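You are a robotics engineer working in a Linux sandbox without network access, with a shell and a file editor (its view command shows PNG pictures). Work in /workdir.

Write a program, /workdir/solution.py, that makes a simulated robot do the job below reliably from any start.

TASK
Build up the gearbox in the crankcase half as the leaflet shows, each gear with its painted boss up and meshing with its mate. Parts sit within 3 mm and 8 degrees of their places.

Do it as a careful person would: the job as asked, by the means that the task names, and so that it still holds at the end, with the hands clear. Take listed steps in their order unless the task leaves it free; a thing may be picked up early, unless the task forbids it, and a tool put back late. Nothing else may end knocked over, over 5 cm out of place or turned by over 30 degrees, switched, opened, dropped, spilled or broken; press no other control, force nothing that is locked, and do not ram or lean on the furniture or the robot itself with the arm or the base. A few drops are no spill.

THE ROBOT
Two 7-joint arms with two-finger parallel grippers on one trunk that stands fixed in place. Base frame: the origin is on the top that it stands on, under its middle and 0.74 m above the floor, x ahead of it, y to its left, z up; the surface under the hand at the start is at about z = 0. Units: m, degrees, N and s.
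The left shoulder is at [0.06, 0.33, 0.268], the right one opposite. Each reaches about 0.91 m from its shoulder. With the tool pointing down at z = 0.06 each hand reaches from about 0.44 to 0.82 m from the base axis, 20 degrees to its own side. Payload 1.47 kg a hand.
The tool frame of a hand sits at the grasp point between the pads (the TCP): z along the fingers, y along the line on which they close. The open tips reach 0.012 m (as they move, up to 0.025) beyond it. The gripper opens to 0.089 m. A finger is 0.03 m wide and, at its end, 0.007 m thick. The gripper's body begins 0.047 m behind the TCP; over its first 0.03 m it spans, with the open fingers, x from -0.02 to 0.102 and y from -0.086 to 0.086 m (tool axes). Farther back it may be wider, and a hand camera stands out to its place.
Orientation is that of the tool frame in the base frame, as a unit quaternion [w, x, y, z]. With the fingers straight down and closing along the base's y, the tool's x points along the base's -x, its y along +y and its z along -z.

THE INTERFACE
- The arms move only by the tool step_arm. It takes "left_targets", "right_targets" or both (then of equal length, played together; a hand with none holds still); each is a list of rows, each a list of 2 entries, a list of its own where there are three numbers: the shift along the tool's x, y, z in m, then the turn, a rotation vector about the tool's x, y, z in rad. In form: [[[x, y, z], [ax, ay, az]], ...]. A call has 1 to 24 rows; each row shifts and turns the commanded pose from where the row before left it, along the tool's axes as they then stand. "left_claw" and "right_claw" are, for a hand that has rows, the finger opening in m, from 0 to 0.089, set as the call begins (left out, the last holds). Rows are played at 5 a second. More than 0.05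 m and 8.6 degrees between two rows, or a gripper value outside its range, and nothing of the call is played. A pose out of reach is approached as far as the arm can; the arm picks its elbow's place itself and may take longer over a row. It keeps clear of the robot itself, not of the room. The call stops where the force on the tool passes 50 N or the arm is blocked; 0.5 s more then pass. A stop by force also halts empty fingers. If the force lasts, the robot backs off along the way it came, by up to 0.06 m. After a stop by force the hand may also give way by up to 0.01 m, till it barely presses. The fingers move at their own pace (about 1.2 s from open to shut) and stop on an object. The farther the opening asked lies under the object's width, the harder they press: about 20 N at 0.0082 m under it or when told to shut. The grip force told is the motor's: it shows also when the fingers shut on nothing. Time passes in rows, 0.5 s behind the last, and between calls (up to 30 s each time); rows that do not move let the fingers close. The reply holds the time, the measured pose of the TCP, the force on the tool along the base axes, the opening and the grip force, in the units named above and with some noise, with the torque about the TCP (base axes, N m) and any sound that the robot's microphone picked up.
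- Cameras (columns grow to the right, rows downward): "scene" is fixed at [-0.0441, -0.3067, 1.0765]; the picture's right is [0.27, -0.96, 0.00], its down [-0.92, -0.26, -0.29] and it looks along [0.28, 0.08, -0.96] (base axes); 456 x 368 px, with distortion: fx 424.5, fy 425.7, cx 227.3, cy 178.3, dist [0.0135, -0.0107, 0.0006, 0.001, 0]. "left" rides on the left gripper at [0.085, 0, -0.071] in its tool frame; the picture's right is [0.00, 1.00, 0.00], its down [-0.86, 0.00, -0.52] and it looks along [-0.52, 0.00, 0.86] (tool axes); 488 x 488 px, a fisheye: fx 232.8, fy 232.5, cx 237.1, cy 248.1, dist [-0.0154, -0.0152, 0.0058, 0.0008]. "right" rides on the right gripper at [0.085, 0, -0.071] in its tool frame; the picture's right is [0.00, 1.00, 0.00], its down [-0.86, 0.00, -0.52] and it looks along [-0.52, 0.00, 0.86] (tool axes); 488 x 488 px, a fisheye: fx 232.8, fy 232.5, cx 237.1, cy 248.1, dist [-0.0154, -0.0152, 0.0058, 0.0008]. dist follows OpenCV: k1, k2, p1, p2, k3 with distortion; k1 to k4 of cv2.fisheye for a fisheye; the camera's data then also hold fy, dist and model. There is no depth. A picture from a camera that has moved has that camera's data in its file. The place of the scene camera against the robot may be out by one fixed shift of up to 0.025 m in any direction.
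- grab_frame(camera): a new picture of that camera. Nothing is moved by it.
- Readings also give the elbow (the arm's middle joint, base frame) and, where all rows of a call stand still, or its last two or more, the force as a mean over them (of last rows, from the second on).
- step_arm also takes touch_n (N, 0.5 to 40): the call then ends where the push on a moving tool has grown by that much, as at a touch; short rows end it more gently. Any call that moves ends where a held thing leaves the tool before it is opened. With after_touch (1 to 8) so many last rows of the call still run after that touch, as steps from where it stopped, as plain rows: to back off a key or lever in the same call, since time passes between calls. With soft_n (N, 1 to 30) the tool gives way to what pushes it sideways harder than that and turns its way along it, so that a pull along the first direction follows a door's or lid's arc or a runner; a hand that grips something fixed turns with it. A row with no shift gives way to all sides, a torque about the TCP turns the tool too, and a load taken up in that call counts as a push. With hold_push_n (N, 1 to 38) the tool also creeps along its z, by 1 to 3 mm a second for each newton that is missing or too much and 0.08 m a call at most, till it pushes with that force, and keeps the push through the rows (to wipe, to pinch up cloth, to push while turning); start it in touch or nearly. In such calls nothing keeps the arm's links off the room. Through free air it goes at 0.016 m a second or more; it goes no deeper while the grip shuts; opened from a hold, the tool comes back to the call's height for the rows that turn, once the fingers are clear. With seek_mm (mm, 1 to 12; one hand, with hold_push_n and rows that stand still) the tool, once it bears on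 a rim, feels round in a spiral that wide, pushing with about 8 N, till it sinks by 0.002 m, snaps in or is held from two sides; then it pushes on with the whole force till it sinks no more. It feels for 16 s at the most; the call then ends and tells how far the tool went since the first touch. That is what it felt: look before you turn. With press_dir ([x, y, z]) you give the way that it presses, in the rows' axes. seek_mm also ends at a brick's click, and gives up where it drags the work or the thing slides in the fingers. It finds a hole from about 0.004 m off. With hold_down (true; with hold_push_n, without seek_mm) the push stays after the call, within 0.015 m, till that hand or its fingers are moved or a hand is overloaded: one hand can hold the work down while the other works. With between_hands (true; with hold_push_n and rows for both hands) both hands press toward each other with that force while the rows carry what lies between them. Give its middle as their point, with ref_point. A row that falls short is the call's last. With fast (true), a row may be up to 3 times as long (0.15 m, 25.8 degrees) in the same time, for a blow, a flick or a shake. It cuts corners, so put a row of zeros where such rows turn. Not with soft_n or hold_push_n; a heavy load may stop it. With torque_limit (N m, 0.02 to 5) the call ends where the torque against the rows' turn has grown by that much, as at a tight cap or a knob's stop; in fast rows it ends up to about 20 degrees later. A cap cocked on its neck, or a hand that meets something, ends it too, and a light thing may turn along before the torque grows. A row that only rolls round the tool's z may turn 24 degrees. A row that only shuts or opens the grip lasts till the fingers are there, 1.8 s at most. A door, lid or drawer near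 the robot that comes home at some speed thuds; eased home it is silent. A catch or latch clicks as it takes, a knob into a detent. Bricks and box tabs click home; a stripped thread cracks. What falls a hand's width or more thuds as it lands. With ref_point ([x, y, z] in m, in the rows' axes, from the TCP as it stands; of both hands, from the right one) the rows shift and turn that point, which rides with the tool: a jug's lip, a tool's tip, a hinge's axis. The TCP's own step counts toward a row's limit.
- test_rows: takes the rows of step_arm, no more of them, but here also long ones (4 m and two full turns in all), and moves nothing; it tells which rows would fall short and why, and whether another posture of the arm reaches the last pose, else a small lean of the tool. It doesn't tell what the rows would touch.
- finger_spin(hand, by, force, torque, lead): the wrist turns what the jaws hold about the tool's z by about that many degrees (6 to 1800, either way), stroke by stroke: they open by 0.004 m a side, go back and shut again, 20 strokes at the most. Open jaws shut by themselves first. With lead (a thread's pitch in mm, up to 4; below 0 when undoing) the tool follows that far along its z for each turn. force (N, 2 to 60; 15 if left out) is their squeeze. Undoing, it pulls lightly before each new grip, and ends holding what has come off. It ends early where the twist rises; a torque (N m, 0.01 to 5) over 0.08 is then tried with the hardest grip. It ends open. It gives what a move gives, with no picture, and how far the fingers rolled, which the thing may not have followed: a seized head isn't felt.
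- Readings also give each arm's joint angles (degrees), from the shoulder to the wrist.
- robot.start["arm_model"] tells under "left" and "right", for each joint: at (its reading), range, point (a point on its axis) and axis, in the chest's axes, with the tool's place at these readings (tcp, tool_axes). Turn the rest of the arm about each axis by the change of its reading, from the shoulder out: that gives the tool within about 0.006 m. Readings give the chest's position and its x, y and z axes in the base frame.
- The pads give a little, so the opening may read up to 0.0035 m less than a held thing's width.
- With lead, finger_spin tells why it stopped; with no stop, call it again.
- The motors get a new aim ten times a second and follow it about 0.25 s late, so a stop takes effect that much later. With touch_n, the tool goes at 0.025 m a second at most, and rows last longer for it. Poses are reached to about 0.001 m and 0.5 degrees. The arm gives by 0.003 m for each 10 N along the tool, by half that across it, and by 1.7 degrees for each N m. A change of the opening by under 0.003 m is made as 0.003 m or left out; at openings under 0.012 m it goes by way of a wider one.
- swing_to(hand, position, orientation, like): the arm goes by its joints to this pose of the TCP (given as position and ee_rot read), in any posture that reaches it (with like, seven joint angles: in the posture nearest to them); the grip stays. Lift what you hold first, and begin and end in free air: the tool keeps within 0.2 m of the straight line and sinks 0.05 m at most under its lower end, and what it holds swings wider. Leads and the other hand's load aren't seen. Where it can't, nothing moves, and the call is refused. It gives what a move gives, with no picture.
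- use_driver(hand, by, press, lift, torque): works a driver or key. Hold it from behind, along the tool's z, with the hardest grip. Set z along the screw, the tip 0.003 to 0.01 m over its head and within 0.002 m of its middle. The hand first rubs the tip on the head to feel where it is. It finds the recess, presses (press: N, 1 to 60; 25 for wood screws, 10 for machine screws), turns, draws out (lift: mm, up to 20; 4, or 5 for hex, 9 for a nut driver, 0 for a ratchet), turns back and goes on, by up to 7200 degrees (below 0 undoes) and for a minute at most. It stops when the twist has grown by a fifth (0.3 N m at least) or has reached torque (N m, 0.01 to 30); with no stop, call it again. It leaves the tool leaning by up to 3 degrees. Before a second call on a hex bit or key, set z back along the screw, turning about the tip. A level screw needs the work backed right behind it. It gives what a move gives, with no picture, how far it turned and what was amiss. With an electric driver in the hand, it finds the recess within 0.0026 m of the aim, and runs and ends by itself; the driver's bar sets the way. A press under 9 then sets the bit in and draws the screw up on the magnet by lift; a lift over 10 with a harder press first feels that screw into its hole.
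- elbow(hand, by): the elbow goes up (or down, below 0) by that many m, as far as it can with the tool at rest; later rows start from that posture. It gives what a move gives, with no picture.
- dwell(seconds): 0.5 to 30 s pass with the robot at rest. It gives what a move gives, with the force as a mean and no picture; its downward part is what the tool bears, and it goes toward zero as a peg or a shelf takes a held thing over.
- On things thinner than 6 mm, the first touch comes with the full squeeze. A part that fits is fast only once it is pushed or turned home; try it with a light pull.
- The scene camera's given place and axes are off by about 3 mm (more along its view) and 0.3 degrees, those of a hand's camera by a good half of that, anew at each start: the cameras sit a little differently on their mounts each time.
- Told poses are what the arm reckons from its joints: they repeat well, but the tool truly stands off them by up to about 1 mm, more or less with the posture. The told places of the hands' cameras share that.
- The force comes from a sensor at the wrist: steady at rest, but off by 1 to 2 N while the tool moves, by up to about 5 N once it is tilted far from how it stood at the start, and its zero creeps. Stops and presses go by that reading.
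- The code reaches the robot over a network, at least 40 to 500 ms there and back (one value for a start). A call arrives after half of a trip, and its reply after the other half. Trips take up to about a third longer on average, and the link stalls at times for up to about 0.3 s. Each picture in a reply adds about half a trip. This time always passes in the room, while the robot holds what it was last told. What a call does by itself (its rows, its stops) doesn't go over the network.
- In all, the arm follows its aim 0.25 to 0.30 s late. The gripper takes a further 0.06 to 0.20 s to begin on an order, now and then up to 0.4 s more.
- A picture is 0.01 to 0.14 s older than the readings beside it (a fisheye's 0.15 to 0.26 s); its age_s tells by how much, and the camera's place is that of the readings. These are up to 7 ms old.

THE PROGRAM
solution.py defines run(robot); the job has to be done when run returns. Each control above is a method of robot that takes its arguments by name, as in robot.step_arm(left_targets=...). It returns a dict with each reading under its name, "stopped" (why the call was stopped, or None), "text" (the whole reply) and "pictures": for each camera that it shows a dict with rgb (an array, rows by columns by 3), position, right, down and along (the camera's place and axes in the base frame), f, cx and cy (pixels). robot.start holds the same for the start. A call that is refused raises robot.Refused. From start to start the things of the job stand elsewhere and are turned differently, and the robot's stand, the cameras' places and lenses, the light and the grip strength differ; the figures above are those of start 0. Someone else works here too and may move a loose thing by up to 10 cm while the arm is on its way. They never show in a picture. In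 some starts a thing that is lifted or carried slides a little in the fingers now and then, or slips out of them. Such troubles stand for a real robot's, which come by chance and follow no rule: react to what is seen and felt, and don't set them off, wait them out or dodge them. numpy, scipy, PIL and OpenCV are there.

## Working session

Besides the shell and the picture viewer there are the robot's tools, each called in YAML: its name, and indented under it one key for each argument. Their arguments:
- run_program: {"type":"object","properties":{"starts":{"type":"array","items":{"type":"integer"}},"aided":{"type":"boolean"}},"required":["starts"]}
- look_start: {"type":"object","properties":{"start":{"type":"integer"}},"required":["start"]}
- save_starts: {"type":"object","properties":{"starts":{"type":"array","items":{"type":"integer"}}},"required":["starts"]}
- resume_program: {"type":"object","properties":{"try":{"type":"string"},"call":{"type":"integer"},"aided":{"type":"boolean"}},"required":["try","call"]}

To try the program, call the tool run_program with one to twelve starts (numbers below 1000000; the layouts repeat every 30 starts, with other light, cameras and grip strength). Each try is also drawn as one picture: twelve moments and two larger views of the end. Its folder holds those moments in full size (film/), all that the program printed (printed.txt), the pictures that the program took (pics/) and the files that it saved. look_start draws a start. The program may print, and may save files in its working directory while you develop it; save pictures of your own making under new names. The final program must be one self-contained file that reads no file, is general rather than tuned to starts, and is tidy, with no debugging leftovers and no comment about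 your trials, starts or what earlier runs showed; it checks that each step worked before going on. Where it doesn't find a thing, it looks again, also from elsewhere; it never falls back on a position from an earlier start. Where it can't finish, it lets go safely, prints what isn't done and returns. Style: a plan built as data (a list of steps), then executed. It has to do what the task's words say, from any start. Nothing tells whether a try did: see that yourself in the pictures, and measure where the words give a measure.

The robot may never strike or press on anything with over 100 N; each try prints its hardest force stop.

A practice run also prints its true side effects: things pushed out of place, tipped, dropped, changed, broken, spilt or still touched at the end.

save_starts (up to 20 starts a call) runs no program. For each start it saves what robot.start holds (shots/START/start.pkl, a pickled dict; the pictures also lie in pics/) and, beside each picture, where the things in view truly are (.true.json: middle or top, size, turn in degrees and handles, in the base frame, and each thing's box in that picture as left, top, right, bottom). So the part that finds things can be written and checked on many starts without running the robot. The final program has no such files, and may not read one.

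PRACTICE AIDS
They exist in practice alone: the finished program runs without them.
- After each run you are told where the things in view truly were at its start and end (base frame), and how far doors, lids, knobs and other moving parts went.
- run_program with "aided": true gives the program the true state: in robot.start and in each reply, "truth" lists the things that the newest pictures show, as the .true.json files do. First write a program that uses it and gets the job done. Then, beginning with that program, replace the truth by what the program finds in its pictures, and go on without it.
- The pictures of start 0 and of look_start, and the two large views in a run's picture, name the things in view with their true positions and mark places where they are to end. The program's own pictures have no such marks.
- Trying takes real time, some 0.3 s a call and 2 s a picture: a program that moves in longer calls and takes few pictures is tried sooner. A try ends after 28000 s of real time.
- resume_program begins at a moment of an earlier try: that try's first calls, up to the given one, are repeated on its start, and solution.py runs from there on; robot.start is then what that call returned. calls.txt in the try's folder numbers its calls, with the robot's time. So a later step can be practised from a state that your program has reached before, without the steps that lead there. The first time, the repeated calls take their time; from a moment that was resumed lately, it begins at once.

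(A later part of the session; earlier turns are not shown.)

View /workdir/v/a.png

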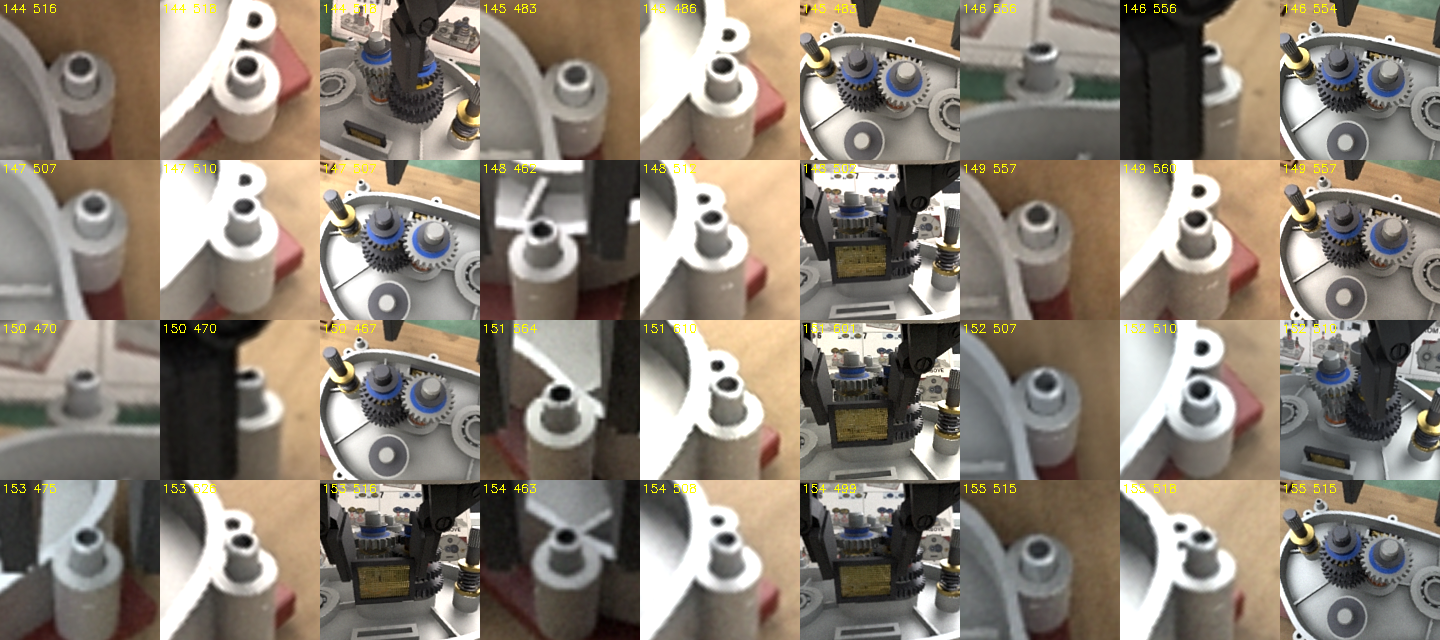

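run_program:
  starts: [156,157,158,159,160,161,162,163,164,165,166,167]

```text
start 156: the program ran to its end; ended at 889 s after 477 calls; force stops 0; side effects: none; picture: runs/035_start156/film.png
truly, at the start (base frame, m): shaft bearing middle [0.217, 0.35, 0.018], turned 69.0 degrees; shaft bearing middle [0.18, -0.032, 0.018], turned -58.0 degrees; main shaft middle [0.462, 0.236, 0.052], turned -38.0 degrees; lay shaft middle [0.411, 0.235, 0.065], turned -90.0 degrees; white marked lay gear middle [0.398, -0.23, 0.02], turned -90.0 degrees; red marked main gear middle [0.346, 0.201, 0.02], turned 86.0 degrees; red marked lay gear middle [0.398, -0.325, 0.02], turned -90.0 degrees; yellow marked main gear middle [0.333, 0.26, 0.02], turned -90.0 degrees; yellow marked lay gear middle [0.309, -0.207, 0.02], turned -126.0 degrees; blue marked main gear middle [0.353, 0.345, 0.02], turned -169.0 degrees; blue marked lay gear middle [0.331, -0.336, 0.02], turned 95.0 degrees; thrust washer middle [0.248, 0.19, 0.021], turned -90.0 degrees; thrust washer middle [0.248, 0.253, 0.021], turned -90.0 degrees; shift drum middle [0.465, 0.289, 0.046], turned 178.0 degrees; kick start spindle middle [0.249, 0.231, 0.064], turned 146.0 degrees; oil strainer middle [0.193, -0.23, 0.029], turned -90.0 degrees
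truly, at the end (base frame, m): shaft bearing middle [0.319, -0.003, 0.056], turned -24.0 degrees; main shaft middle [0.319, -0.003, 0.09], turned -92.0 degrees; lay shaft middle [0.319, -0.045, 0.09], turned -125.0 degrees; white marked lay gear middle [0.319, -0.045, 0.071], turned -19.0 degrees; red marked main gear middle [0.319, -0.003, 0.087], turned 7.0 degrees; red marked lay gear middle [0.32, -0.045, 0.087], turned 11.0 degrees; yellow marked main gear middle [0.319, -0.003, 0.103], turned -133.0 degrees; yellow marked lay gear middle [0.319, -0.045, 0.103], turned -65.0 degrees; blue marked main gear middle [0.319, -0.003, 0.119], turned 170.0 degrees; blue marked lay gear middle [0.32, -0.045, 0.119], turned -156.0 degrees; thrust washer middle [0.319, -0.003, 0.128], turned -97.0 degrees; thrust washer middle [0.319, -0.045, 0.128], turned -102.0 degrees; shift drum middle [0.379, -0.021, 0.084], turned 171.0 degrees; kick start spindle middle [0.307, -0.103, 0.082], turned 63.0 degrees; oil strainer middle [0.263, -0.01, 0.053], turned 90.0 degrees; hollow dowel middle [0.245, -0.112, 0.06], turned 16.0 degrees
kick start spindle (picture 9): it slipped out of the fingers
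The gearbox is built up.

start 157: the program ran to its end; ended at 1242 s after 702 calls; force stops 0; side effects: none; picture: runs/035_start157/film.png
truly, at the start (base frame, m): shaft bearing middle [0.203, 0.383, 0.018], turned 157.0 degrees; shaft bearing middle [0.186, 0.141, 0.018], turned -110.0 degrees; main shaft middle [0.365, 0.317, 0.064], turned 81.0 degrees; lay shaft middle [0.411, 0.285, 0.065], turned -90.0 degrees; white marked lay gear middle [0.416, -0.176, 0.02], turned 11.0 degrees; red marked main gear middle [0.367, 0.222, 0.02], turned 26.0 degrees; red marked lay gear middle [0.3, -0.312, 0.02], turned -10.0 degrees; yellow marked main gear middle [0.302, 0.291, 0.02], turned -114.0 degrees; yellow marked lay gear middle [0.308, -0.18, 0.02], turned -90.0 degrees; blue marked main gear middle [0.333, 0.385, 0.02], turned -90.0 degrees; blue marked lay gear middle [0.287, -0.243, 0.02], turned -92.0 degrees; thrust washer middle [0.248, 0.24, 0.021], turned -90.0 degrees; thrust washer middle [0.248, 0.3, 0.021], turned -90.0 degrees; shift drum middle [0.264, 0.369, 0.058], turned 119.0 degrees; kick start spindle middle [0.311, 0.22, 0.026], turned -89.0 degrees; oil strainer middle [0.193, -0.18, 0.029], turned -90.0 degrees
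truly, at the end (base frame, m): shaft bearing middle [0.319, 0.047, 0.056], turned -58.0 degrees; main shaft middle [0.319, 0.047, 0.09], turned 36.0 degrees; lay shaft middle [0.32, 0.005, 0.09], turned -140.0 degrees; white marked lay gear middle [0.32, 0.005, 0.071], turned -8.0 degrees; red marked main gear middle [0.32, 0.047, 0.087], turned -41.0 degrees; red marked lay gear middle [0.32, 0.005, 0.087], turned 56.0 degrees; yellow marked main gear middle [0.32, 0.047, 0.103], turned -161.0 degrees; yellow marked lay gear middle [0.32, 0.005, 0.103], turned -32.0 degrees; blue marked main gear middle [0.32, 0.047, 0.119], turned 171.0 degrees; blue marked lay gear middle [0.319, 0.005, 0.119], turned -32.0 degrees; thrust washer middle [0.319, 0.047, 0.128], turned -100.0 degrees; thrust washer middle [0.319, 0.005, 0.128], turned -111.0 degrees; shift drum middle [0.38, 0.029, 0.084], turned 88.0 degrees; kick start spindle middle [0.307, -0.052, 0.082], turned 35.0 degrees; oil strainer middle [0.382, -0.225, 0.029], turned 1.0 degrees; hollow dowel middle [0.131, -0.12, 0.01], turned -102.0 degrees
near dowel (picture 10): something is not where it was
near dowel (picture 10): it has shifted too far in the fingers
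near dowel (picture 10): it lies otherwise than it seemed
near dowel (picture 10): it lies otherwise than it seemed
near dowel (picture 10): it does not go in
near dowel (picture 10): it has shifted too far in the fingers
near dowel (picture 10): the left arm falls short
near dowel (picture 10): the right arm was stopped: stopped in row 21 (left hand): the arm was blocked (hand on the other arm); the commanded pose is now the measured one
near dowel (picture 10): no grip on it is in reach
near dowel (picture 10): the left arm was stopped: stopped in row 1 (left hand): the arm was blocked (forearm on the other arm); the commanded pose is now the measured one
near dowel (picture 10): the left arm was stopped: stopped in row 1 (left hand): the arm was blocked (forearm on the other arm); the commanded pose is now the measured one
near dowel (picture 10): the left arm was stopped: stopped in row 1 (left hand): the arm was blocked (forearm on the other arm); the commanded pose is now the measured one
near dowel (picture 10): the left arm was stopped: stopped in row 1 (left hand): the arm was blocked (forearm on the other arm); the commanded pose is now the measured one
near dowel (picture 10): the left arm was stopped: stopped in row 1 (left hand): the arm was blocked (forearm on the other arm); the commanded pose is now the measured one
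near dowel (picture 10): the left arm was stopped: stopped in row 1 (left hand): the arm was blocked (forearm on the other arm); the commanded pose is now the measured one
the left arm was stopped: stopped in row 1 (left hand): the arm was blocked (forearm on the other arm); the commanded pose is now the measured one
the left arm was stopped: stopped in row 1 (left hand): the arm was blocked (forearm on the other arm); the commanded pose is now the measured one
the left arm was stopped: stopped in row 1 (left hand): the arm was blocked (forearm on the other arm); the commanded pose is now the measured one
Not done: near dowel (picture 10), oil strainer (picture 10)

start 158: the program ran to its end; ended at 825 s after 463 calls; force stops 0; side effects: none; picture: runs/035_start158/film.png
truly, at the start (base frame, m): shaft bearing middle [0.244, 0.055, 0.018], turned 8.0 degrees; shaft bearing middle [0.078, 0.195, 0.006], turned 75.0 degrees; main shaft middle [0.461, 0.235, 0.065], turned -90.0 degrees; lay shaft middle [0.462, 0.285, 0.065], turned -90.0 degrees; white marked lay gear middle [0.468, -0.186, 0.02], turned 96.0 degrees; red marked main gear middle [0.351, 0.229, 0.02], turned 81.0 degrees; red marked lay gear middle [0.486, -0.291, 0.02], turned -180.0 degrees; yellow marked main gear middle [0.318, 0.399, 0.02], turned -13.0 degrees; yellow marked lay gear middle [0.346, -0.171, 0.02], turned -139.0 degrees; blue marked main gear middle [0.404, 0.326, 0.02], turned 97.0 degrees; blue marked lay gear middle [0.343, -0.26, 0.02], turned -179.0 degrees; thrust washer middle [0.298, 0.24, 0.021], turned -90.0 degrees; thrust washer middle [0.298, 0.3, 0.021], turned -90.0 degrees; shift drum middle [0.317, 0.309, 0.058], turned -71.0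 degrees; kick start spindle middle [0.506, 0.376, 0.044], turned -142.0 degrees; oil strainer middle [0.243, -0.18, 0.029], turned -90.0 degrees
truly, at the end (base frame, m): main shaft middle [0.369, 0.047, 0.09], turned -138.0 degrees; lay shaft middle [0.369, 0.005, 0.09], turned -139.0 degrees; white marked lay gear middle [0.37, 0.005, 0.071], turned 170.0 degrees; red marked lay gear middle [0.37, 0.005, 0.087], turned -111.0 degrees; yellow marked lay gear middle [0.37, 0.005, 0.103], turned -81.0 degrees; blue marked main gear middle [0.369, 0.047, 0.119], turned 27.0 degrees; blue marked lay gear middle [0.37, 0.005, 0.119], turned -86.0 degrees; thrust washer middle [0.369, 0.047, 0.128], turned -95.0 degrees; thrust washer middle [0.37, 0.005, 0.128], turned -110.0 degrees; shift drum middle [0.429, 0.029, 0.084], turned -83.0 degrees; kick start spindle middle [0.357, -0.053, 0.082], turned 138.0 degrees; oil strainer middle [0.313, 0.04, 0.053], turned -90.0 degrees; hollow dowel middle [0.295, -0.062, 0.06], turned -142.0 degrees; hollow dowel middle [0.444, 0.135, 0.06], turned 24.0 degrees; blue work shirt middle [0.347, 0.59, 0.048], its own corners (two of the hem, then the upper outer ends) [[0.346, 0.685, 0.008], [0.366, 0.578, 0.006], [0.223, 0.679, 0.016], [0.412, 0.655, 0.005]], the middle of its top edge [0.306, 0.481, 0.008], 12% lying open; orange washing basket middle [0.324, 0.584, 0.043], turned -94.0 degrees
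The gearbox is built up.

start 159: the program ran to its end; ended at 955 s after 460 calls; force stops 0; side effects: none; picture: runs/035_start159/film.png
truly, at the start (base frame, m): shaft bearing middle [0.148, -0.072, 0.006], turned -60.0 degrees; shaft bearing middle [0.24, 0.121, 0.018], turned 149.0 degrees; main shaft middle [0.461, 0.135, 0.065], turned -90.0 degrees; lay shaft middle [0.462, 0.185, 0.065], turned -90.0 degrees; white marked lay gear middle [0.442, -0.294, 0.02], turned 103.0 degrees; red marked main gear middle [0.383, 0.135, 0.02], turned -90.0 degrees; red marked lay gear middle [0.448, -0.375, 0.02], turned -90.0 degrees; yellow marked main gear middle [0.383, 0.21, 0.02], turned -90.0 degrees; yellow marked lay gear middle [0.355, -0.309, 0.02], turned 175.0 degrees; blue marked main gear middle [0.357, 0.285, 0.02], turned 152.0 degrees; blue marked lay gear middle [0.337, -0.427, 0.02], turned 53.0 degrees; thrust washer middle [0.298, 0.14, 0.021], turned -90.0 degrees; thrust washer middle [0.298, 0.2, 0.021], turned -90.0 degrees; shift drum middle [0.511, 0.214, 0.046], turned -143.0 degrees; kick start spindle middle [0.382, 0.283, 0.032], turned 54.0 degrees; oil strainer middle [0.243, -0.28, 0.029], turned -90.0 degrees
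truly, at the end (base frame, m): main shaft middle [0.369, -0.053, 0.09], turned -109.0 degrees; lay shaft middle [0.369, -0.095, 0.09], turned -126.0 degrees; white marked lay gear middle [0.369, -0.095, 0.071], turned -172.0 degrees; red marked main gear middle [0.369, -0.053, 0.087], turned -109.0 degrees; red marked lay gear middle [0.369, -0.095, 0.087], turned -10.0 degrees; yellow marked main gear middle [0.369, -0.053, 0.103], turned -148.0 degrees; yellow marked lay gear middle [0.369, -0.095, 0.103], turned -79.0 degrees; blue marked main gear middle [0.369, -0.053, 0.119], turned 134.0 degrees; blue marked lay gear middle [0.37, -0.095, 0.119], turned -179.0 degrees; thrust washer middle [0.369, -0.054, 0.128], turned -92.0 degrees; thrust washer middle [0.369, -0.095, 0.128], turned -102.0 degrees; shift drum middle [0.429, -0.071, 0.084], turned -150.0 degrees; kick start spindle middle [0.357, -0.153, 0.082], turned -1.0 degrees; oil strainer middle [0.313, -0.06, 0.053], turned -90.0 degrees; hollow dowel middle [0.295, -0.161, 0.06], turned -145.0 degrees; hollow dowel middle [0.444, 0.035, 0.06], turned 127.0 degrees
The gearbox is built up.

start 160: the program ran to its end; ended at 1000 s after 484 calls; force stops 0; side effects: none; picture: runs/035_start160/film.png
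truly, at the start (base frame, m): shaft bearing middle [0.125, -0.089, 0.012], turned -46.0 degrees; shaft bearing middle [0.21, 0.311, 0.018], turned 46.0 degrees; main shaft middle [0.411, 0.185, 0.065], turned -90.0 degrees; lay shaft middle [0.411, 0.235, 0.065], turned -90.0 degrees; white marked lay gear middle [0.398, -0.23, 0.02], turned -90.0 degrees; red marked main gear middle [0.3, 0.19, 0.02], turned -75.0 degrees; red marked lay gear middle [0.417, -0.315, 0.02], turned 121.0 degrees; yellow marked main gear middle [0.333, 0.26, 0.02], turned -90.0 degrees; yellow marked lay gear middle [0.314, -0.187, 0.02], turned 86.0 degrees; blue marked main gear middle [0.333, 0.335, 0.02], turned -90.0 degrees; blue marked lay gear middle [0.307, -0.366, 0.02], turned -148.0 degrees; thrust washer middle [0.248, 0.19, 0.021], turned -90.0 degrees; thrust washer middle [0.248, 0.25, 0.021], turned -90.0 degrees; shift drum middle [0.46, 0.275, 0.046], turned 127.0 degrees; kick start spindle middle [0.273, 0.259, 0.056], turned 73.0 degrees; oil strainer middle [0.193, -0.23, 0.029], turned -90.0 degrees
truly, at the end (base frame, m): shaft bearing middle [0.319, -0.003, 0.056], turned 58.0 degrees; main shaft middle [0.319, -0.003, 0.09], turned -150.0 degrees; lay shaft middle [0.319, -0.045, 0.09], turned -122.0 degrees; white marked lay gear middle [0.319, -0.045, 0.071], turned 5.0 degrees; red marked lay gear middle [0.32, -0.045, 0.087], turned -166.0 degrees; yellow marked lay gear middle [0.319, -0.045, 0.103], turned 68.0 degrees; blue marked main gear middle [0.319, -0.003, 0.119], turned -106.0 degrees; blue marked lay gear middle [0.319, -0.045, 0.119], turned -46.0 degrees; thrust washer middle [0.319, -0.003, 0.128], turned -93.0 degrees; thrust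 washer middle [0.319, -0.045, 0.128], turned -107.0 degrees; shift drum middle [0.379, -0.021, 0.084], turned 116.0 degrees; kick start spindle middle [0.307, -0.103, 0.082], turned 8.0 degrees; oil strainer middle [0.263, -0.01, 0.053], turned 90.0 degrees; hollow dowel middle [0.245, -0.111, 0.06], turned -122.0 degrees; hollow dowel middle [0.393, 0.085, 0.06], turned -75.0 degrees; blue work shirt middle [0.235, 0.538, 0.048], its own corners (two of the hem, then the upper outer ends) [[0.235, 0.633, 0.008], [0.254, 0.526, 0.006], [0.112, 0.628, 0.016], [0.301, 0.602, 0.005]], the middle of its top edge [0.193, 0.43, 0.008], 12% lying open
yellow lay gear (picture 6): it slipped out of the fingers
The gearbox is built up.

start 161: the program ran to its end; ended at 899 s after 486 calls; force stops 0; side effects: none; picture: runs/035_start161/film.png
truly, at the start (base frame, m): shaft bearing middle [0.103, -0.046, 0.006], turned 118.0 degrees; shaft bearing middle [0.231, 0.007, 0.018], turned -27.0 degrees; main shaft middle [0.302, 0.255, 0.064], turned -59.0 degrees; lay shaft middle [0.461, 0.185, 0.065], turned -90.0 degrees; white marked lay gear middle [0.457, -0.26, 0.02], turned 141.0 degrees; red marked main gear middle [0.4, 0.136, 0.02], turned -143.0 degrees; red marked lay gear middle [0.496, -0.375, 0.02], turned 22.0 degrees; yellow marked main gear middle [0.383, 0.21, 0.02], turned -90.0 degrees; yellow marked lay gear middle [0.358, -0.28, 0.02], turned -90.0 degrees; blue marked main gear middle [0.392, 0.3, 0.02], turned 59.0 degrees; blue marked lay gear middle [0.384, -0.409, 0.02], turned 175.0 degrees; thrust washer middle [0.298, 0.14, 0.021], turned -90.0 degrees; thrust washer middle [0.298, 0.2, 0.021], turned -90.0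 degrees; shift drum middle [0.323, 0.198, 0.058], turned -96.0 degrees; kick start spindle middle [0.517, 0.265, 0.044], turned -171.0 degrees; oil strainer middle [0.243, -0.28, 0.029], turned -90.0 degrees
truly, at the end (base frame, m): shaft bearing middle [0.369, -0.053, 0.056], turned 47.0 degrees; main shaft middle [0.369, -0.053, 0.09], turned -92.0 degrees; lay shaft middle [0.369, -0.095, 0.09], turned -119.0 degrees; white marked lay gear middle [0.369, -0.095, 0.071], turned -148.0 degrees; red marked lay gear middle [0.369, -0.095, 0.087], turned 123.0 degrees; yellow marked lay gear middle [0.369, -0.095, 0.103], turned -19.0 degrees; blue marked main gear middle [0.37, -0.053, 0.119], turned 67.0 degrees; blue marked lay gear middle [0.369, -0.095, 0.119], turned -89.0 degrees; thrust washer middle [0.37, -0.053, 0.128], turned -93.0 degrees; thrust washer middle [0.369, -0.095, 0.128], turned -92.0 degrees; shift drum middle [0.429, -0.071, 0.084], turned -166.0 degrees; kick start spindle middle [0.357, -0.153, 0.082], turned 124.0 degrees; oil strainer middle [0.313, -0.06, 0.053], turned -90.0 degrees; hollow dowel middle [0.294, -0.162, 0.06], turned 145.0 degrees; hollow dowel middle [0.444, 0.035, 0.06], turned -17.0 degrees; blue work shirt middle [0.351, 0.483, 0.048], its own corners (two of the hem, then the upper outer ends) [[0.347, 0.578, 0.008], [0.37, 0.472, 0.006], [0.224, 0.568, 0.016], [0.414, 0.55, 0.005]], the middle of its top edge [0.313, 0.373, 0.008], 12% lying open
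main shaft's bearing (picture 2): it is not where it was
The gearbox is built up.

start 162: the program ran to its end; ended at 864 s after 463 calls; force stops 0; side effects: none; picture: runs/035_start162/film.png
truly, at the start (base frame, m): shaft bearing middle [0.094, -0.09, 0.006], turned -138.0 degrees; shaft bearing middle [0.166, 0.202, 0.018], turned 24.0 degrees; main shaft middle [0.466, 0.254, 0.052], turned 168.0 degrees; lay shaft middle [0.411, 0.235, 0.065], turned -90.0 degrees; white marked lay gear middle [0.405, -0.205, 0.02], turned -162.0 degrees; red marked main gear middle [0.251, 0.302, 0.02], turned -40.0 degrees; red marked lay gear middle [0.435, -0.374, 0.02], turned 108.0 degrees; yellow marked main gear middle [0.333, 0.26, 0.02], turned -90.0 degrees; yellow marked lay gear middle [0.308, -0.23, 0.02], turned -90.0 degrees; blue marked main gear middle [0.319, 0.338, 0.02], turned 71.0 degrees; blue marked lay gear middle [0.283, -0.362, 0.02], turned -124.0 degrees; thrust washer middle [0.248, 0.19, 0.021], turned -90.0 degrees; thrust washer middle [0.248, 0.25, 0.021], turned -90.0 degrees; shift drum middle [0.288, 0.184, 0.058], turned 159.0 degrees; kick start spindle middle [0.411, 0.338, 0.062], turned -90.0 degrees; oil strainer middle [0.193, -0.23, 0.029], turned -90.0 degrees
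truly, at the end (base frame, m): shaft bearing middle [0.319, -0.003, 0.056], turned 180.0 degrees; main shaft middle [0.319, -0.003, 0.09], turned 110.0 degrees; lay shaft middle [0.319, -0.045, 0.09], turned -129.0 degrees; white marked lay gear middle [0.32, -0.046, 0.071], turned -90.0 degrees; red marked lay gear middle [0.32, -0.046, 0.087], turned -150.0 degrees; yellow marked main gear middle [0.319, -0.003, 0.103], turned -137.0 degrees; yellow marked lay gear middle [0.319, -0.046, 0.103], turned -22.0 degrees; blue marked main gear middle [0.319, -0.003, 0.119], turned 37.0 degrees; blue marked lay gear middle [0.319, -0.045, 0.119], turned -35.0 degrees; thrust washer middle [0.319, -0.045, 0.128], turned -86.0 degrees; thrust washer middle [0.319, -0.003, 0.128], turned -91.0 degrees; shift drum middle [0.379, -0.021, 0.084], turned 174.0 degrees; kick start spindle middle [0.307, -0.103, 0.082], turned -168.0 degrees; oil strainer middle [0.263, -0.011, 0.053], turned 90.0 degrees; hollow dowel middle [0.245, -0.112, 0.06], turned -45.0 degrees; hollow dowel middle [0.394, 0.084, 0.06], turned -33.0 degrees
The gearbox is built up.

start 163: the program ran to its end; ended at 955 s after 523 calls; force stops 0; side effects: none; picture: runs/035_start163/film.png
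truly, at the start (base frame, m): shaft bearing middle [0.112, 0.152, 0.006], turned -165.0 degrees; shaft bearing middle [0.203, -0.152, 0.018], turned -27.0 degrees; main shaft middle [0.428, 0.025, 0.064], turned -78.0 degrees; lay shaft middle [0.461, 0.085, 0.065], turned -90.0 degrees; white marked lay gear middle [0.448, -0.38, 0.02], turned -90.0 degrees; red marked main gear middle [0.383, 0.035, 0.02], turned -90.0 degrees; red marked lay gear middle [0.488, -0.504, 0.02], turned -24.0 degrees; yellow marked main gear middle [0.366, 0.104, 0.02], turned 48.0 degrees; yellow marked lay gear middle [0.344, -0.363, 0.02], turned 58.0 degrees; blue marked main gear middle [0.337, 0.192, 0.02], turned 77.0 degrees; blue marked lay gear middle [0.358, -0.475, 0.02], turned -90.0 degrees; thrust washer middle [0.298, 0.04, 0.021], turned -90.0 degrees; thrust washer middle [0.298, 0.1, 0.021], turned -90.0 degrees; shift drum middle [0.518, 0.181, 0.046], turned 75.0 degrees; kick start spindle middle [0.407, 0.188, 0.056], turned 127.0 degrees; oil strainer middle [0.243, -0.38, 0.029], turned -90.0 degrees
truly, at the end (base frame, m): shaft bearing middle [0.369, -0.153, 0.056], turned -39.0 degrees; main shaft middle [0.369, -0.153, 0.09], turned -99.0 degrees; lay shaft middle [0.369, -0.195, 0.09], turned -78.0 degrees; white marked lay gear middle [0.37, -0.195, 0.071], turned -153.0 degrees; red marked main gear middle [0.369, -0.153, 0.087], turned -86.0 degrees; red marked lay gear middle [0.37, -0.195, 0.087], turned 72.0 degrees; yellow marked main gear middle [0.369, -0.153, 0.103], turned 62.0 degrees; yellow marked lay gear middle [0.369, -0.195, 0.103], turned 156.0 degrees; blue marked main gear middle [0.369, -0.153, 0.119], turned 64.0 degrees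; blue marked lay gear middle [0.37, -0.195, 0.119], turned 50.0 degrees; thrust washer middle [0.369, -0.153, 0.128], turned -82.0 degrees; thrust washer middle [0.369, -0.195, 0.128], turned -88.0 degrees; shift drum middle [0.429, -0.172, 0.084], turned 82.0 degrees; kick start spindle middle [0.357, -0.253, 0.082], turned 118.0 degrees; oil strainer middle [0.313, -0.16, 0.053], turned -90.0 degrees; hollow dowel middle [0.295, -0.262, 0.06], turned -50.0 degrees
white lay gear (picture 4): it slipped out of the fingers
yellow lay gear (picture 6): it slipped out of the fingers
blue lay gear (picture 7): it slipped out of the fingers
The gearbox is built up.

start 164: the program ran to its end; ended at 950 s after 514 calls; force stops 0; side effects: none; picture: runs/035_start164/film.png
truly, at the start (base frame, m): shaft bearing middle [0.229, 0.102, 0.018], turned -3.0 degrees; shaft bearing middle [0.204, 0.18, 0.018], turned 114.0 degrees; main shaft middle [0.494, 0.175, 0.064], turned 85.0 degrees; lay shaft middle [0.461, 0.235, 0.065], turned -90.0 degrees; white marked lay gear middle [0.448, -0.23, 0.02], turned -90.0 degrees; red marked main gear middle [0.414, 0.173, 0.02], turned -144.0 degrees; red marked lay gear middle [0.448, -0.367, 0.02], turned 111.0 degrees; yellow marked main gear middle [0.399, 0.253, 0.02], turned -118.0 degrees; yellow marked lay gear middle [0.359, -0.207, 0.02], turned 167.0 degrees; blue marked main gear middle [0.375, 0.354, 0.02], turned -157.0 degrees; blue marked lay gear middle [0.366, -0.299, 0.02], turned 86.0 degrees; thrust washer middle [0.298, 0.19, 0.021], turned -90.0 degrees; thrust washer middle [0.298, 0.25, 0.021], turned -90.0 degrees; shift drum middle [0.323, 0.245, 0.058], turned 37.0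 degrees; kick start spindle middle [0.512, 0.275, 0.044], turned 156.0 degrees; oil strainer middle [0.243, -0.23, 0.029], turned -90.0 degrees
truly, at the end (base frame, m): shaft bearing middle [0.369, -0.003, 0.056], turned -45.0 degrees; main shaft middle [0.369, -0.003, 0.09], turned 59.0 degrees; lay shaft middle [0.369, -0.045, 0.09], turned -127.0 degrees; white marked lay gear middle [0.369, -0.045, 0.071], turned -19.0 degrees; red marked lay gear middle [0.369, -0.045, 0.087], turned 152.0 degrees; yellow marked lay gear middle [0.37, -0.045, 0.103], turned -107.0 degrees; blue marked main gear middle [0.369, -0.003, 0.119], turned 172.0 degrees; blue marked lay gear middle [0.37, -0.045, 0.119], turned 167.0 degrees; thrust washer middle [0.369, -0.004, 0.128], turned -90.0 degrees; thrust washer middle [0.369, -0.045, 0.128], turned -97.0 degrees; shift drum middle [0.429, -0.021, 0.084], turned 44.0 degrees; kick start spindle middle [0.357, -0.103, 0.082], turned 85.0 degrees; oil strainer middle [0.313, -0.011, 0.053], turned -90.0 degrees; hollow dowel middle [0.295, -0.112, 0.06], turned -10.0 degrees; hollow dowel middle [0.443, 0.085, 0.06], turned 26.0 degrees; blue work shirt middle [0.359, 0.543, 0.048], its own corners (two of the hem, then the upper outer ends) [[0.349, 0.637, 0.008], [0.379, 0.533, 0.006], [0.227, 0.62, 0.016], [0.418, 0.614, 0.005]], the middle of its top edge [0.329, 0.431, 0.008], 12% lying open
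red lay gear (picture 5): it slipped out of the fingers
blue main gear (picture 7): it slipped out of the fingers
The gearbox is built up.

start 165: the program ran to its end; ended at 1170 s after 551 calls; force stops 0; side effects: none; picture: runs/035_start165/film.png
truly, at the start (base frame, m): shaft bearing middle [0.144, 0.215, 0.006], turned 118.0 degrees; shaft bearing middle [0.199, 0.132, 0.018], turned 1.0 degrees; main shaft middle [0.461, 0.235, 0.065], turned -90.0 degrees; lay shaft middle [0.462, 0.285, 0.065], turned -90.0 degrees; white marked lay gear middle [0.448, -0.18, 0.02], turned -90.0 degrees; red marked main gear middle [0.396, 0.237, 0.02], turned 71.0 degrees; red marked lay gear middle [0.463, -0.328, 0.02], turned -121.0 degrees; yellow marked main gear middle [0.405, 0.295, 0.02], turned -64.0 degrees; yellow marked lay gear middle [0.303, -0.136, 0.02], turned -73.0 degrees; blue marked main gear middle [0.383, 0.385, 0.02], turned -90.0 degrees; blue marked lay gear middle [0.335, -0.267, 0.02], turned 5.0 degrees; thrust washer middle [0.298, 0.24, 0.021], turned -90.0 degrees; thrust washer middle [0.298, 0.3, 0.021], turned -90.0 degrees; shift drum middle [0.513, 0.296, 0.046], turned -21.0 degrees; kick start spindle middle [0.311, 0.366, 0.056], turned 3.0 degrees; oil strainer middle [0.243, -0.18, 0.029], turned -90.0 degrees
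truly, at the end (base frame, m): shaft bearing middle [0.369, 0.047, 0.056], turned 21.0 degrees; main shaft middle [0.369, 0.047, 0.09], turned -137.0 degrees; lay shaft middle [0.369, 0.005, 0.09], turned -135.0 degrees; white marked lay gear middle [0.369, 0.005, 0.071], turned -1.0 degrees; red marked lay gear middle [0.37, 0.005, 0.087], turned -24.0 degrees; yellow marked lay gear middle [0.37, 0.005, 0.103], turned -23.0 degrees; blue marked main gear middle [0.37, 0.047, 0.119], turned -162.0 degrees; blue marked lay gear middle [0.369, 0.005, 0.119], turned 82.0 degrees; thrust washer middle [0.369, 0.047, 0.128], turned -92.0 degrees; thrust washer middle [0.37, 0.005, 0.128], turned -92.0 degrees; shift drum middle [0.429, 0.029, 0.084], turned -35.0 degrees; kick start spindle middle [0.358, -0.053, 0.082], turned -84.0 degrees; oil strainer middle [0.313, 0.04, 0.053], turned -91.0 degrees; hollow dowel middle [0.295, -0.061, 0.06], turned -142.0 degrees; hollow dowel middle [0.444, 0.135, 0.06], turned 170.0 degrees; blue work shirt middle [0.321, 0.586, 0.048], its own corners (two of the hem, then the upper outer ends) [[0.308, 0.68, 0.008], [0.341, 0.577, 0.006], [0.187, 0.658, 0.016], [0.377, 0.659, 0.005]], the middle of its top edge [0.294, 0.473, 0.008], 12% lying open
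lay shaft (picture 3): it is caught on something
red lay gear (picture 5): it is not where it was
yellow main gear (picture 6): it slipped out of the fingers
blue main gear (picture 7): it slipped out of the fingers
The gearbox is built up.

start 166: the program ran to its end; ended at 1137 s after 546 calls; force stops 0; side effects: none; picture: runs/035_start166/film.png
truly, at the start (base frame, m): shaft bearing middle [0.148, 0.208, 0.006], turned -150.0 degrees; shaft bearing middle [0.198, 0.272, 0.018], turned 108.0 degrees; main shaft middle [0.461, 0.135, 0.065], turned -90.0 degrees; lay shaft middle [0.461, 0.185, 0.065], turned -90.0 degrees; white marked lay gear middle [0.458, -0.278, 0.02], turned 96.0 degrees; red marked main gear middle [0.514, 0.3, 0.014], turned -64.0 degrees; red marked lay gear middle [0.501, -0.382, 0.019], turned 161.0 degrees; yellow marked main gear middle [0.385, 0.232, 0.02], turned 166.0 degrees; yellow marked lay gear middle [0.358, -0.28, 0.02], turned -90.0 degrees; blue marked main gear middle [0.35, 0.299, 0.02], turned -96.0 degrees; blue marked lay gear middle [0.347, -0.363, 0.02], turned -81.0 degrees; thrust washer middle [0.298, 0.14, 0.021], turned -90.0 degrees; thrust washer middle [0.298, 0.2, 0.021], turned -90.0 degrees; shift drum middle [0.327, 0.194, 0.058], turned 106.0 degrees; kick start spindle middle [0.579, 0.234, 0.014], turned 95.0 degrees; oil strainer middle [0.243, -0.28, 0.029], turned -90.0 degrees
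truly, at the end (base frame, m): shaft bearing middle [0.369, -0.053, 0.056], turned -174.0 degrees; main shaft middle [0.369, -0.053, 0.09], turned -103.0 degrees; lay shaft middle [0.369, -0.095, 0.09], turned 173.0 degrees; white marked lay gear middle [0.369, -0.095, 0.071], turned 163.0 degrees; red marked main gear middle [0.37, -0.053, 0.087], turned -115.0 degrees; red marked lay gear middle [0.369, -0.095, 0.087], turned -112.0 degrees; yellow marked main gear middle [0.37, -0.053, 0.103], turned 122.0 degrees; yellow marked lay gear middle [0.37, -0.095, 0.103], turned -16.0 degrees; blue marked main gear middle [0.37, -0.053, 0.119], turned -74.0 degrees; blue marked lay gear middle [0.369, -0.095, 0.119], turned 12.0 degrees; thrust washer middle [0.369, -0.053, 0.128], turned -95.0 degrees; thrust washer middle [0.369, -0.095, 0.128], turned -109.0 degrees; shift drum middle [0.429, -0.071, 0.084], turned 43.0 degrees; kick start spindle middle [0.357, -0.153, 0.082], turned -48.0 degrees; oil strainer middle [0.313, -0.06, 0.053], turned -90.0 degrees; hollow dowel middle [0.295, -0.162, 0.06], turned -38.0 degrees
lay shaft (picture 3): it slipped out of the fingers
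The gearbox is built up.

start 167: the program ran to its end; ended at 898 s after 477 calls; force stops 0; side effects: none; picture: runs/035_start167/film.png
truly, at the start (base frame, m): shaft bearing middle [0.2, -0.046, 0.018], turned -167.0 degrees; shaft bearing middle [0.229, 0.399, 0.018], turned -1.0 degrees; main shaft middle [0.461, 0.235, 0.065], turned -90.0 degrees; lay shaft middle [0.461, 0.285, 0.065], turned -90.0 degrees; white marked lay gear middle [0.448, -0.18, 0.02], turned -90.0 degrees; red marked main gear middle [0.512, 0.308, 0.014], turned -61.0 degrees; red marked lay gear middle [0.438, -0.308, 0.02], turned -122.0 degrees; yellow marked main gear middle [0.368, 0.308, 0.02], turned 98.0 degrees; yellow marked lay gear middle [0.362, -0.148, 0.02], turned -23.0 degrees; blue marked main gear middle [0.517, 0.399, 0.015], turned 129.0 degrees; blue marked lay gear middle [0.332, -0.297, 0.02], turned -107.0 degrees; thrust washer middle [0.298, 0.24, 0.021], turned -90.0 degrees; thrust washer middle [0.298, 0.3, 0.021], turned -90.0 degrees; shift drum middle [0.39, 0.404, 0.058], turned 64.0 degrees; kick start spindle middle [0.329, 0.221, 0.056], turned 52.0 degrees; oil strainer middle [0.243, -0.18, 0.029], turned -90.0 degrees
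truly, at the end (base frame, m): shaft bearing middle [0.369, 0.047, 0.056], turned -132.0 degrees; main shaft middle [0.369, 0.047, 0.09], turned -99.0 degrees; lay shaft middle [0.369, 0.005, 0.09], turned -137.0 degrees; white marked lay gear middle [0.369, 0.006, 0.071], turned -28.0 degrees; red marked main gear middle [0.369, 0.047, 0.087], turned -114.0 degrees; red marked lay gear middle [0.369, 0.006, 0.087], turned -53.0 degrees; yellow marked main gear middle [0.369, 0.047, 0.103], turned 56.0 degrees; yellow marked lay gear middle [0.369, 0.006, 0.103], turned -47.0 degrees; blue marked main gear middle [0.369, 0.047, 0.119], turned 70.0 degrees; blue marked lay gear middle [0.369, 0.006, 0.119], turned -27.0 degrees; thrust washer middle [0.369, 0.006, 0.128], turned 95.0 degrees; thrust washer middle [0.369, 0.047, 0.128], turned 111.0 degrees; shift drum middle [0.429, 0.029, 0.084], turned 32.0 degrees; kick start spindle middle [0.357, -0.053, 0.082], turned -3.0 degrees; oil strainer middle [0.313, 0.04, 0.053], turned -90.0 degrees; hollow dowel middle [0.444, 0.135, 0.06], turned 170.0 degrees
yellow lay gear (picture 6): it is not where it was
The gearbox is built up.
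```

View /workdir/runs/035_start157/film.png

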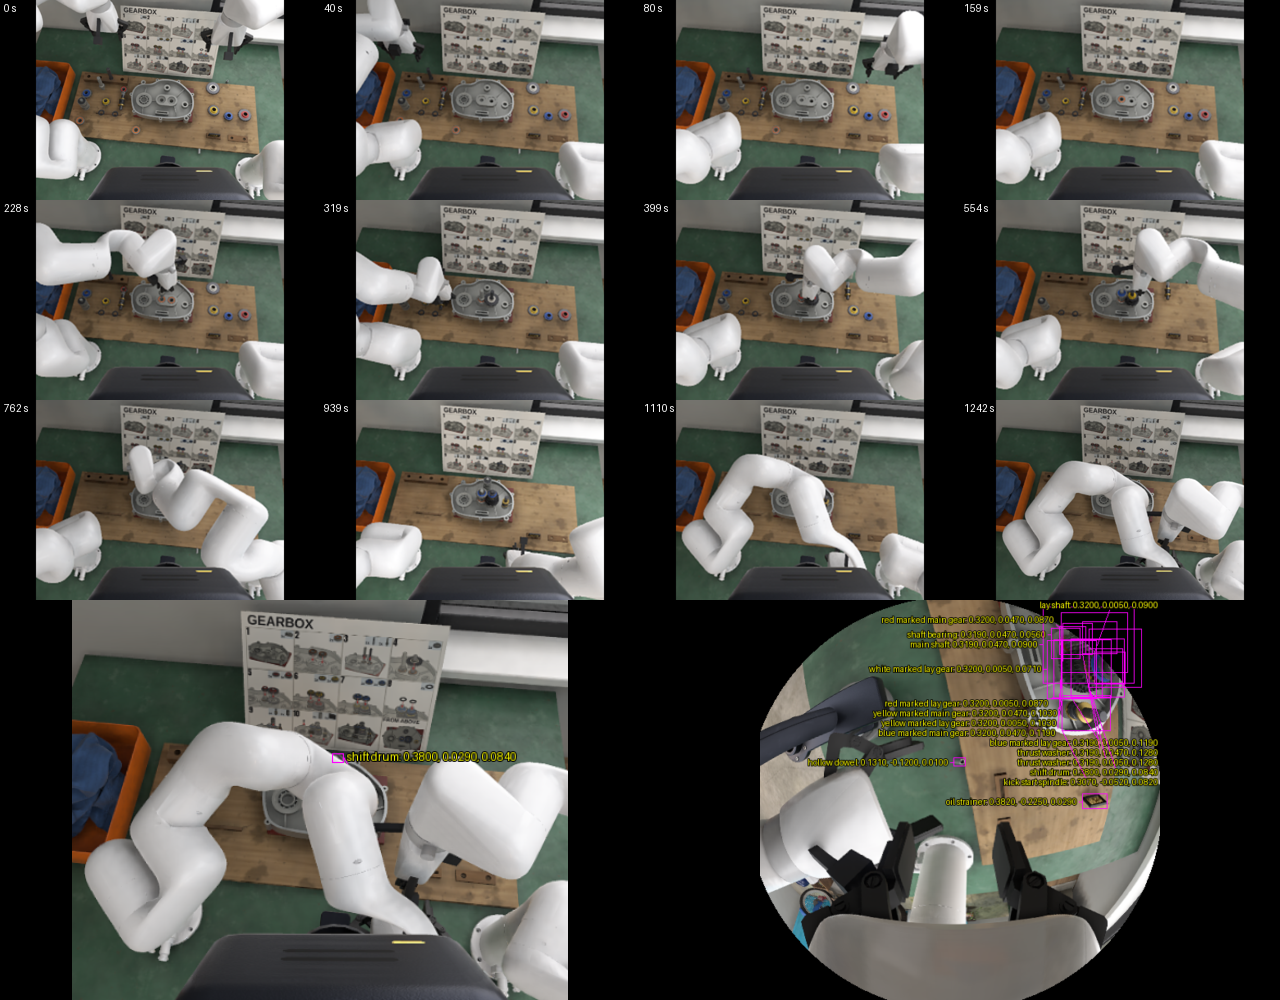

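```bash
cd /workdir && ls runs/035_start157; wc -l runs/035_start157/calls.txt; sed -n '395,402p' runs/035_start157/calls.txt | cut -c1-250; cat src/75_choice.py
```

```text
calls.txt
film
film.png
pics
printed.txt
solution.py
702 runs/035_start157/calls.txt
395 732.0 s elbow
396 732.1 s test_rows
397 733.0 s elbow
398 735.8 s step_arm
399 735.9 s grab_frame
400 736.9 s elbow
401 741.4 s step_arm
402 741.4 s grab_frame


# ---------------------------------------------------------------- choosing the next carry

class Choice:
    """The ways to bring a part nearer to its seat, as things lie now. Each gives the carries under a bound of cost."""

    def __init__(self, bench, home):
        self.bench, self.home = bench, home
        self.takes = cache(self.takes)

    def best(self, parts):
        """The first carry in reach, by the plainest way."""
        ways = [(way, bound) for bound in (AWKWARD, TOO_AWKWARD) for way in (self.onward, self.aside, self.relayed)]
        for way, bound in ways + [(self.fetched, 1.5 * TOO_AWKWARD), (self.cleared, TOO_AWKWARD)]:
            if carry := self.first_in_reach([carry for part in parts for carry in way(part, bound)]):
                return carry
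        return None

    def first_in_reach(self, carries):
        return next(filter(self.bench.can_reach, by_cost(carries)[:12]), None)

    def takes(self, part, *but, berth=2.0):
        """The plain ways to take a part. There are none while another one lies over it."""
        bench = self.bench
        room = headroom(part, [other for other in bench.loose() if other not in (part, *but)])
        if room < -1:
            return []
        takes = takings(part, part.pose, grips_of(part.shape), bench.arms, bench.solids(part, *but, berth=berth))
        return [replace(take, cost=take.cost + GRAZING * (room < 3.5)) for take in takes]

    def neighbours(self, part):
        return [other for other in self.bench.loose() if other is not part and norm(other.middle - part.middle) < 120]

    def direct(self, part, bound, *but):
        """Straight to the seat."""
        return aimed(self.takes(part, *but), [self.home], self.bench.solids(part, *but), bound)

    def put_by(self, part, takes, attitudes, bound):
        """To a free place, in the first of some attitudes that will do."""
        for axes in attitudes if takes else ():
            if found := aimed(takes, self.bench.free_places(part, axes), self.bench.solids(part), bound):
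                return found
        return []

    def shifted(self, part, bound):
        return self.put_by(part, self.takes(part), [np.eye(3), part.pose.axes], bound)

    def onward(self, part, bound):
        """Straight to the seat; or a neighbour that is in the way goes to a free place first, if that pays."""
        found = self.direct(part, bound)
        worth = min([bound] + [carry.cost - DETOUR for carry in found])
        for other in self.neighbours(part) if worth > 0 else ():
            for after in self.direct(part, worth, other)[:1]:
                found += [replace(carry, cost=after.cost + DETOUR + carry.cost / 2) for carry in self.shifted(other, bound)]
        return found

    def aside(self, part, bound):
        """Upright to a free place, for a better grip."""
        return self.put_by(part, self.takes(part), [np.eye(3)], bound)

    def relayed(self, part, bound):
        """Out to the other hand, which turns it over."""
        found = []
        for arm in self.bench.arms if part.pose.axis[2] < 0.6 and not part.shape.reversible else ():
            takes = [take for take in self.takes(part) if take.arm is arm]
            for give in aimed(takes, HANDOVERS[arm.side], self.bench.solids(part), bound)[:10]:
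                if takers := self.takers(give, give.place, give.target, 2):
                    found.append(replace(give, cost=give.cost + by_cost(takers)[0].cost))
        return found

    def takers(self, give, tool, pose, count=None):
        solids = self.bench.solids(give.part) + [hand_solid(tool, give.grip.opening)]
        return takings(give.part, pose, grips_of(give.part.shape)[:count], [give.arm.other], solids)

    def taken_over(self, give):
        """The other hand's carry for a part that is held out to it: to the seat, or else aside."""
        part, takes = give.part, self.takers(give, give.arm.tool, give.pose)
        return (self.first_in_reach(aimed(takes, [self.home], self.bench.solids(part), TOO_AWKWARD))
                or self.first_in_reach(self.put_by(part, takes, [np.eye(3)], TOO_AWKWARD)))

    def fetched(self, part, bound):
        """Out into the open, by any grip that finds room: set down flat if that allows it, else as the part lies."""
        bench, solids = self.bench, self.bench.solids(part)
        takes = self.takes(part, berth=0) + takings(part, part.pose, improvised_grips(part, solids), bench.arms, solids)
        height = WOODEN_BLOCKS[0][-1] + 6 - part.shape.lowest(part.pose.axes)
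        as_it_lies = [at_height(Pose(place.at, part.pose.axes), height) for place in bench.free_places(part, part.pose.axes)]
        return self.put_by(part, takes, [np.eye(3), part.pose.axes], bound) or aimed(takes, as_it_lies, solids, bound)

    def cleared(self, part, bound):
        """Any neighbour to a free place."""
        return [carry for other in self.neighbours(part) for carry in self.shifted(other, bound)]
```

```bash
cd /workdir && cat src/40_arm.py
```

```text
# ---------------------------------------------------------------- arms

STILL = [[0, 0, 0], [0, 0, 0]]
CRUISE = 240


def straight(start, goal, stride=40.0):
    """Poses along a straight line."""
    rotation = turn_of(goal.axes @ start.axes.T)
    count = int(np.ceil(max(norm(goal.at - start.at) / stride, norm(rotation) / 8, 1)))
    return [Pose(start.at + t * (goal.at - start.at), turn(rotation, t) @ start.axes)
            for t in np.arange(1, count + 1) / count]


def at_height(pose, height):
    return pose.shifted((height - pose.at[2]) * UP)


class Arm:
    """One arm with its gripper and its camera. While it holds a part, it knows of that carry."""

    def __init__(self, robot, side):
        self.robot, self.side = robot, side
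        self.sign = 1 if side == "left" else -1
        self.reading = robot.start
        self.shoulder = 1000 * (np.array(robot.start["chest position"]) + robot.start["arm_model"][side]["point"][0])
        self.rest = upright_tool(self.shoulder + (230, self.sign * 200, 62), self.sign * 40)
        self.mount, self.white = np.zeros(9), np.ones(3)
        self.other = self.carry = None

    def read(self, name):
        return np.array(self.reading[f"{self.side}_{name}"], float)

    @property
    def tool(self):
        w, x, y, z = self.read("ee_rot")
        return Pose(1000 * self.read("position"), Rotation.from_quat([x, y, z, w]).as_matrix())

    @property
    def gap(self):
        return 1000 * float(self.read("finger_gap"))

    def pinches(self, width):
        return self.read("finger_force") > 5 and abs(self.gap - width) < 2.5

    def wrist(self, tool):
        """Where the wrist stands from the shoulder, seen from above."""
        return (tool.along(-WRIST) - self.shoulder) * (1, 1, 0)

    def twist(self, tool):
        """How far the camera stands from the side that faces away from the shoulder: about the last joint's angle."""
        return wrap(lean_and_side(tool.axes)[1] - azimuth(self.wrist(tool)))

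    def apart(self, tool):
        """How far the wrist, the camera and the fingers stay from the other arm's shoulder, seen from above."""
        spots = np.array([tool.along(-WRIST), tool(CAMERA_IN_TOOL), tool.at])
        return (norm((spots - self.other.shoulder)[:, :2]) - (60, 25, 65)).min()

    def strain(self, tool):
        """A cost for a pose that grows toward the ends of the arm's reach."""
        reach, lean, apart = norm(self.wrist(tool)), between(tool.axis, -UP), self.apart(tool)
        if not 172 < reach < 705 or lean > 100 or apart < 115:
            return np.inf
        return (self.twist(tool) / 130) ** 4 + (lean / 60) ** 2 + ((reach - 430) / 240) ** 6 + (135 / apart) ** 6

    def sweep(self, start, goal, twist=None):
        """Poses at one height that take the wrist round the shoulder, and keep the last joint in its range."""
        (lean, side), (goal_lean, _) = lean_and_side(start.axes), lean_and_side(goal.axes)
        near, far = self.wrist(start), self.wrist(goal)
        pan, tilt = wrap(azimuth(far) - azimuth(near)), norm(goal_lean - lean)
        roll = self.twist(goal) - (self.twist(start) if twist is None else twist) + pan
        far = turn(UP, -pan) @ far
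        length = np.hypot(norm(far - near), np.radians(pan) * max(norm(near), norm(far))) + np.radians(tilt) * WRIST
        count = int(np.ceil(max(length / 42, (abs(roll) + tilt) / 8, 1)))
        poses = []
        for t in np.arange(1, count + 1) / count:
            axes = turn(lean + t * (goal_lean - lean)) @ upright_tool(near, side + t * roll).axes
            wrist = self.shoulder + turn(UP, t * pan) @ (near + t * (far - near))
            poses.append(at_height(Pose(wrist + WRIST * axes[:, 2], axes), goal.at[2]))
        return poses

    def sweep_on(self, start, goal):
        """A sweep that begins with the last joint as it now stands."""
        twist, joint = self.twist(start), self.sign * self.read("joint angles")[6]
        return self.sweep(start, goal, twist + 360 * round((joint - twist) / 360))

    def rows(self, poses):
        steps = [a.inverse() * b for a, b in zip([self.tool] + poses, poses)]
        return [[(step.at / 1000).tolist(), np.radians(turn_of(step.axes)).tolist()] for step in steps]

    def reaches(self, poses):
        """Whether the arm would follow a path, from its present posture."""
        try:
            rows = self.rows(poses[::-len(poses) // 24][::-1])
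            return f"{self.side} hand would fall short" not in self.robot.test_rows(**{f"{self.side}_targets": rows})
        except self.robot.Refused:
            return False

    def can_visit(self, *stops):
        """Whether the arm would get to some poses in turn, going up, across and down to each."""
        path = [self.tool]
        for stop in stops:
            ends = [at_height(end, max(CRUISE, min(path[-1].at[2], stop.at[2]))) for end in (path[-1], stop)]
            across = (self.sweep if len(path) > 1 else self.sweep_on)(*ends)
            path += [ends[0], *across[::-len(across) * len(stops) // 18][::-1], stop]
        return self.reaches(path[1:])

    def order(self, control, **arguments):
        """Works one of the robot's controls, and tells why it was stopped, if it was."""
        try:
            self.reading = self.other.reading = control(**arguments)
        except self.robot.Refused as refusal:
            raise Setback(f"the {self.side} arm refused: {refusal}") from refusal
        return self.reading["stopped"]

    def play(self, rows, opening=None, **options):
        if opening is not None:
            options[f"{self.side}_claw"] = float(np.clip(opening, 0, WIDE_OPEN)) / 1000
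        for first in range(0, len(rows), 24):
            if stopped := self.order(self.robot.step_arm, **{f"{self.side}_targets": rows[first:first + 24]}, **options):
                return stopped
        return None

    def move(self, goal, stride=40.0, **options):
        return self.play(self.rows(straight(self.tool, goal, stride)), **options)

    def set_fingers(self, opening):
        self.play([STILL] * 3, opening)

    def press(self, force, poses=(), **options):
        """Pushes straight down, standing still or going through some poses."""
        rows = self.rows(list(poses)) or [STILL] * 6
        return self.play(rows, hold_push_n=force, press_dir=(-UP @ self.tool.axes).tolist(), **options)

    def raise_elbow(self):
        """Lifts the elbow: sagged to one side, it drives the shoulder's joints to their ends."""
        self.order(self.robot.elbow, hand=self.side, by=0.3)

    def unwind(self):
        """Goes by the joints to the rest pose, in an easy posture, setting out from any height that allows it."""
        x, y, z, w = Rotation.from_matrix(self.rest.axes).as_quat().tolist()
        for height in 380, 310, 250:
            self.move(at_height(self.tool, height))
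            with suppress(Setback):
                return self.order(self.robot.swing_to, hand=self.side, orientation=[w, x, y, z],
                                  position=(at_height(self.rest, 380).at / 1000).tolist(),
                                  like=[40 * self.sign, -25, 0, 135, 0, 55, 0])
        raise Setback(f"the {self.side} arm finds no way back")

    def view_of(self, reply):
        return View(reply["pictures"][self.side], self.tool, self.gap, self.mount.copy(), self.white)

    def look(self):
        return self.view_of(self.robot.grab_frame(camera=self.side))
```

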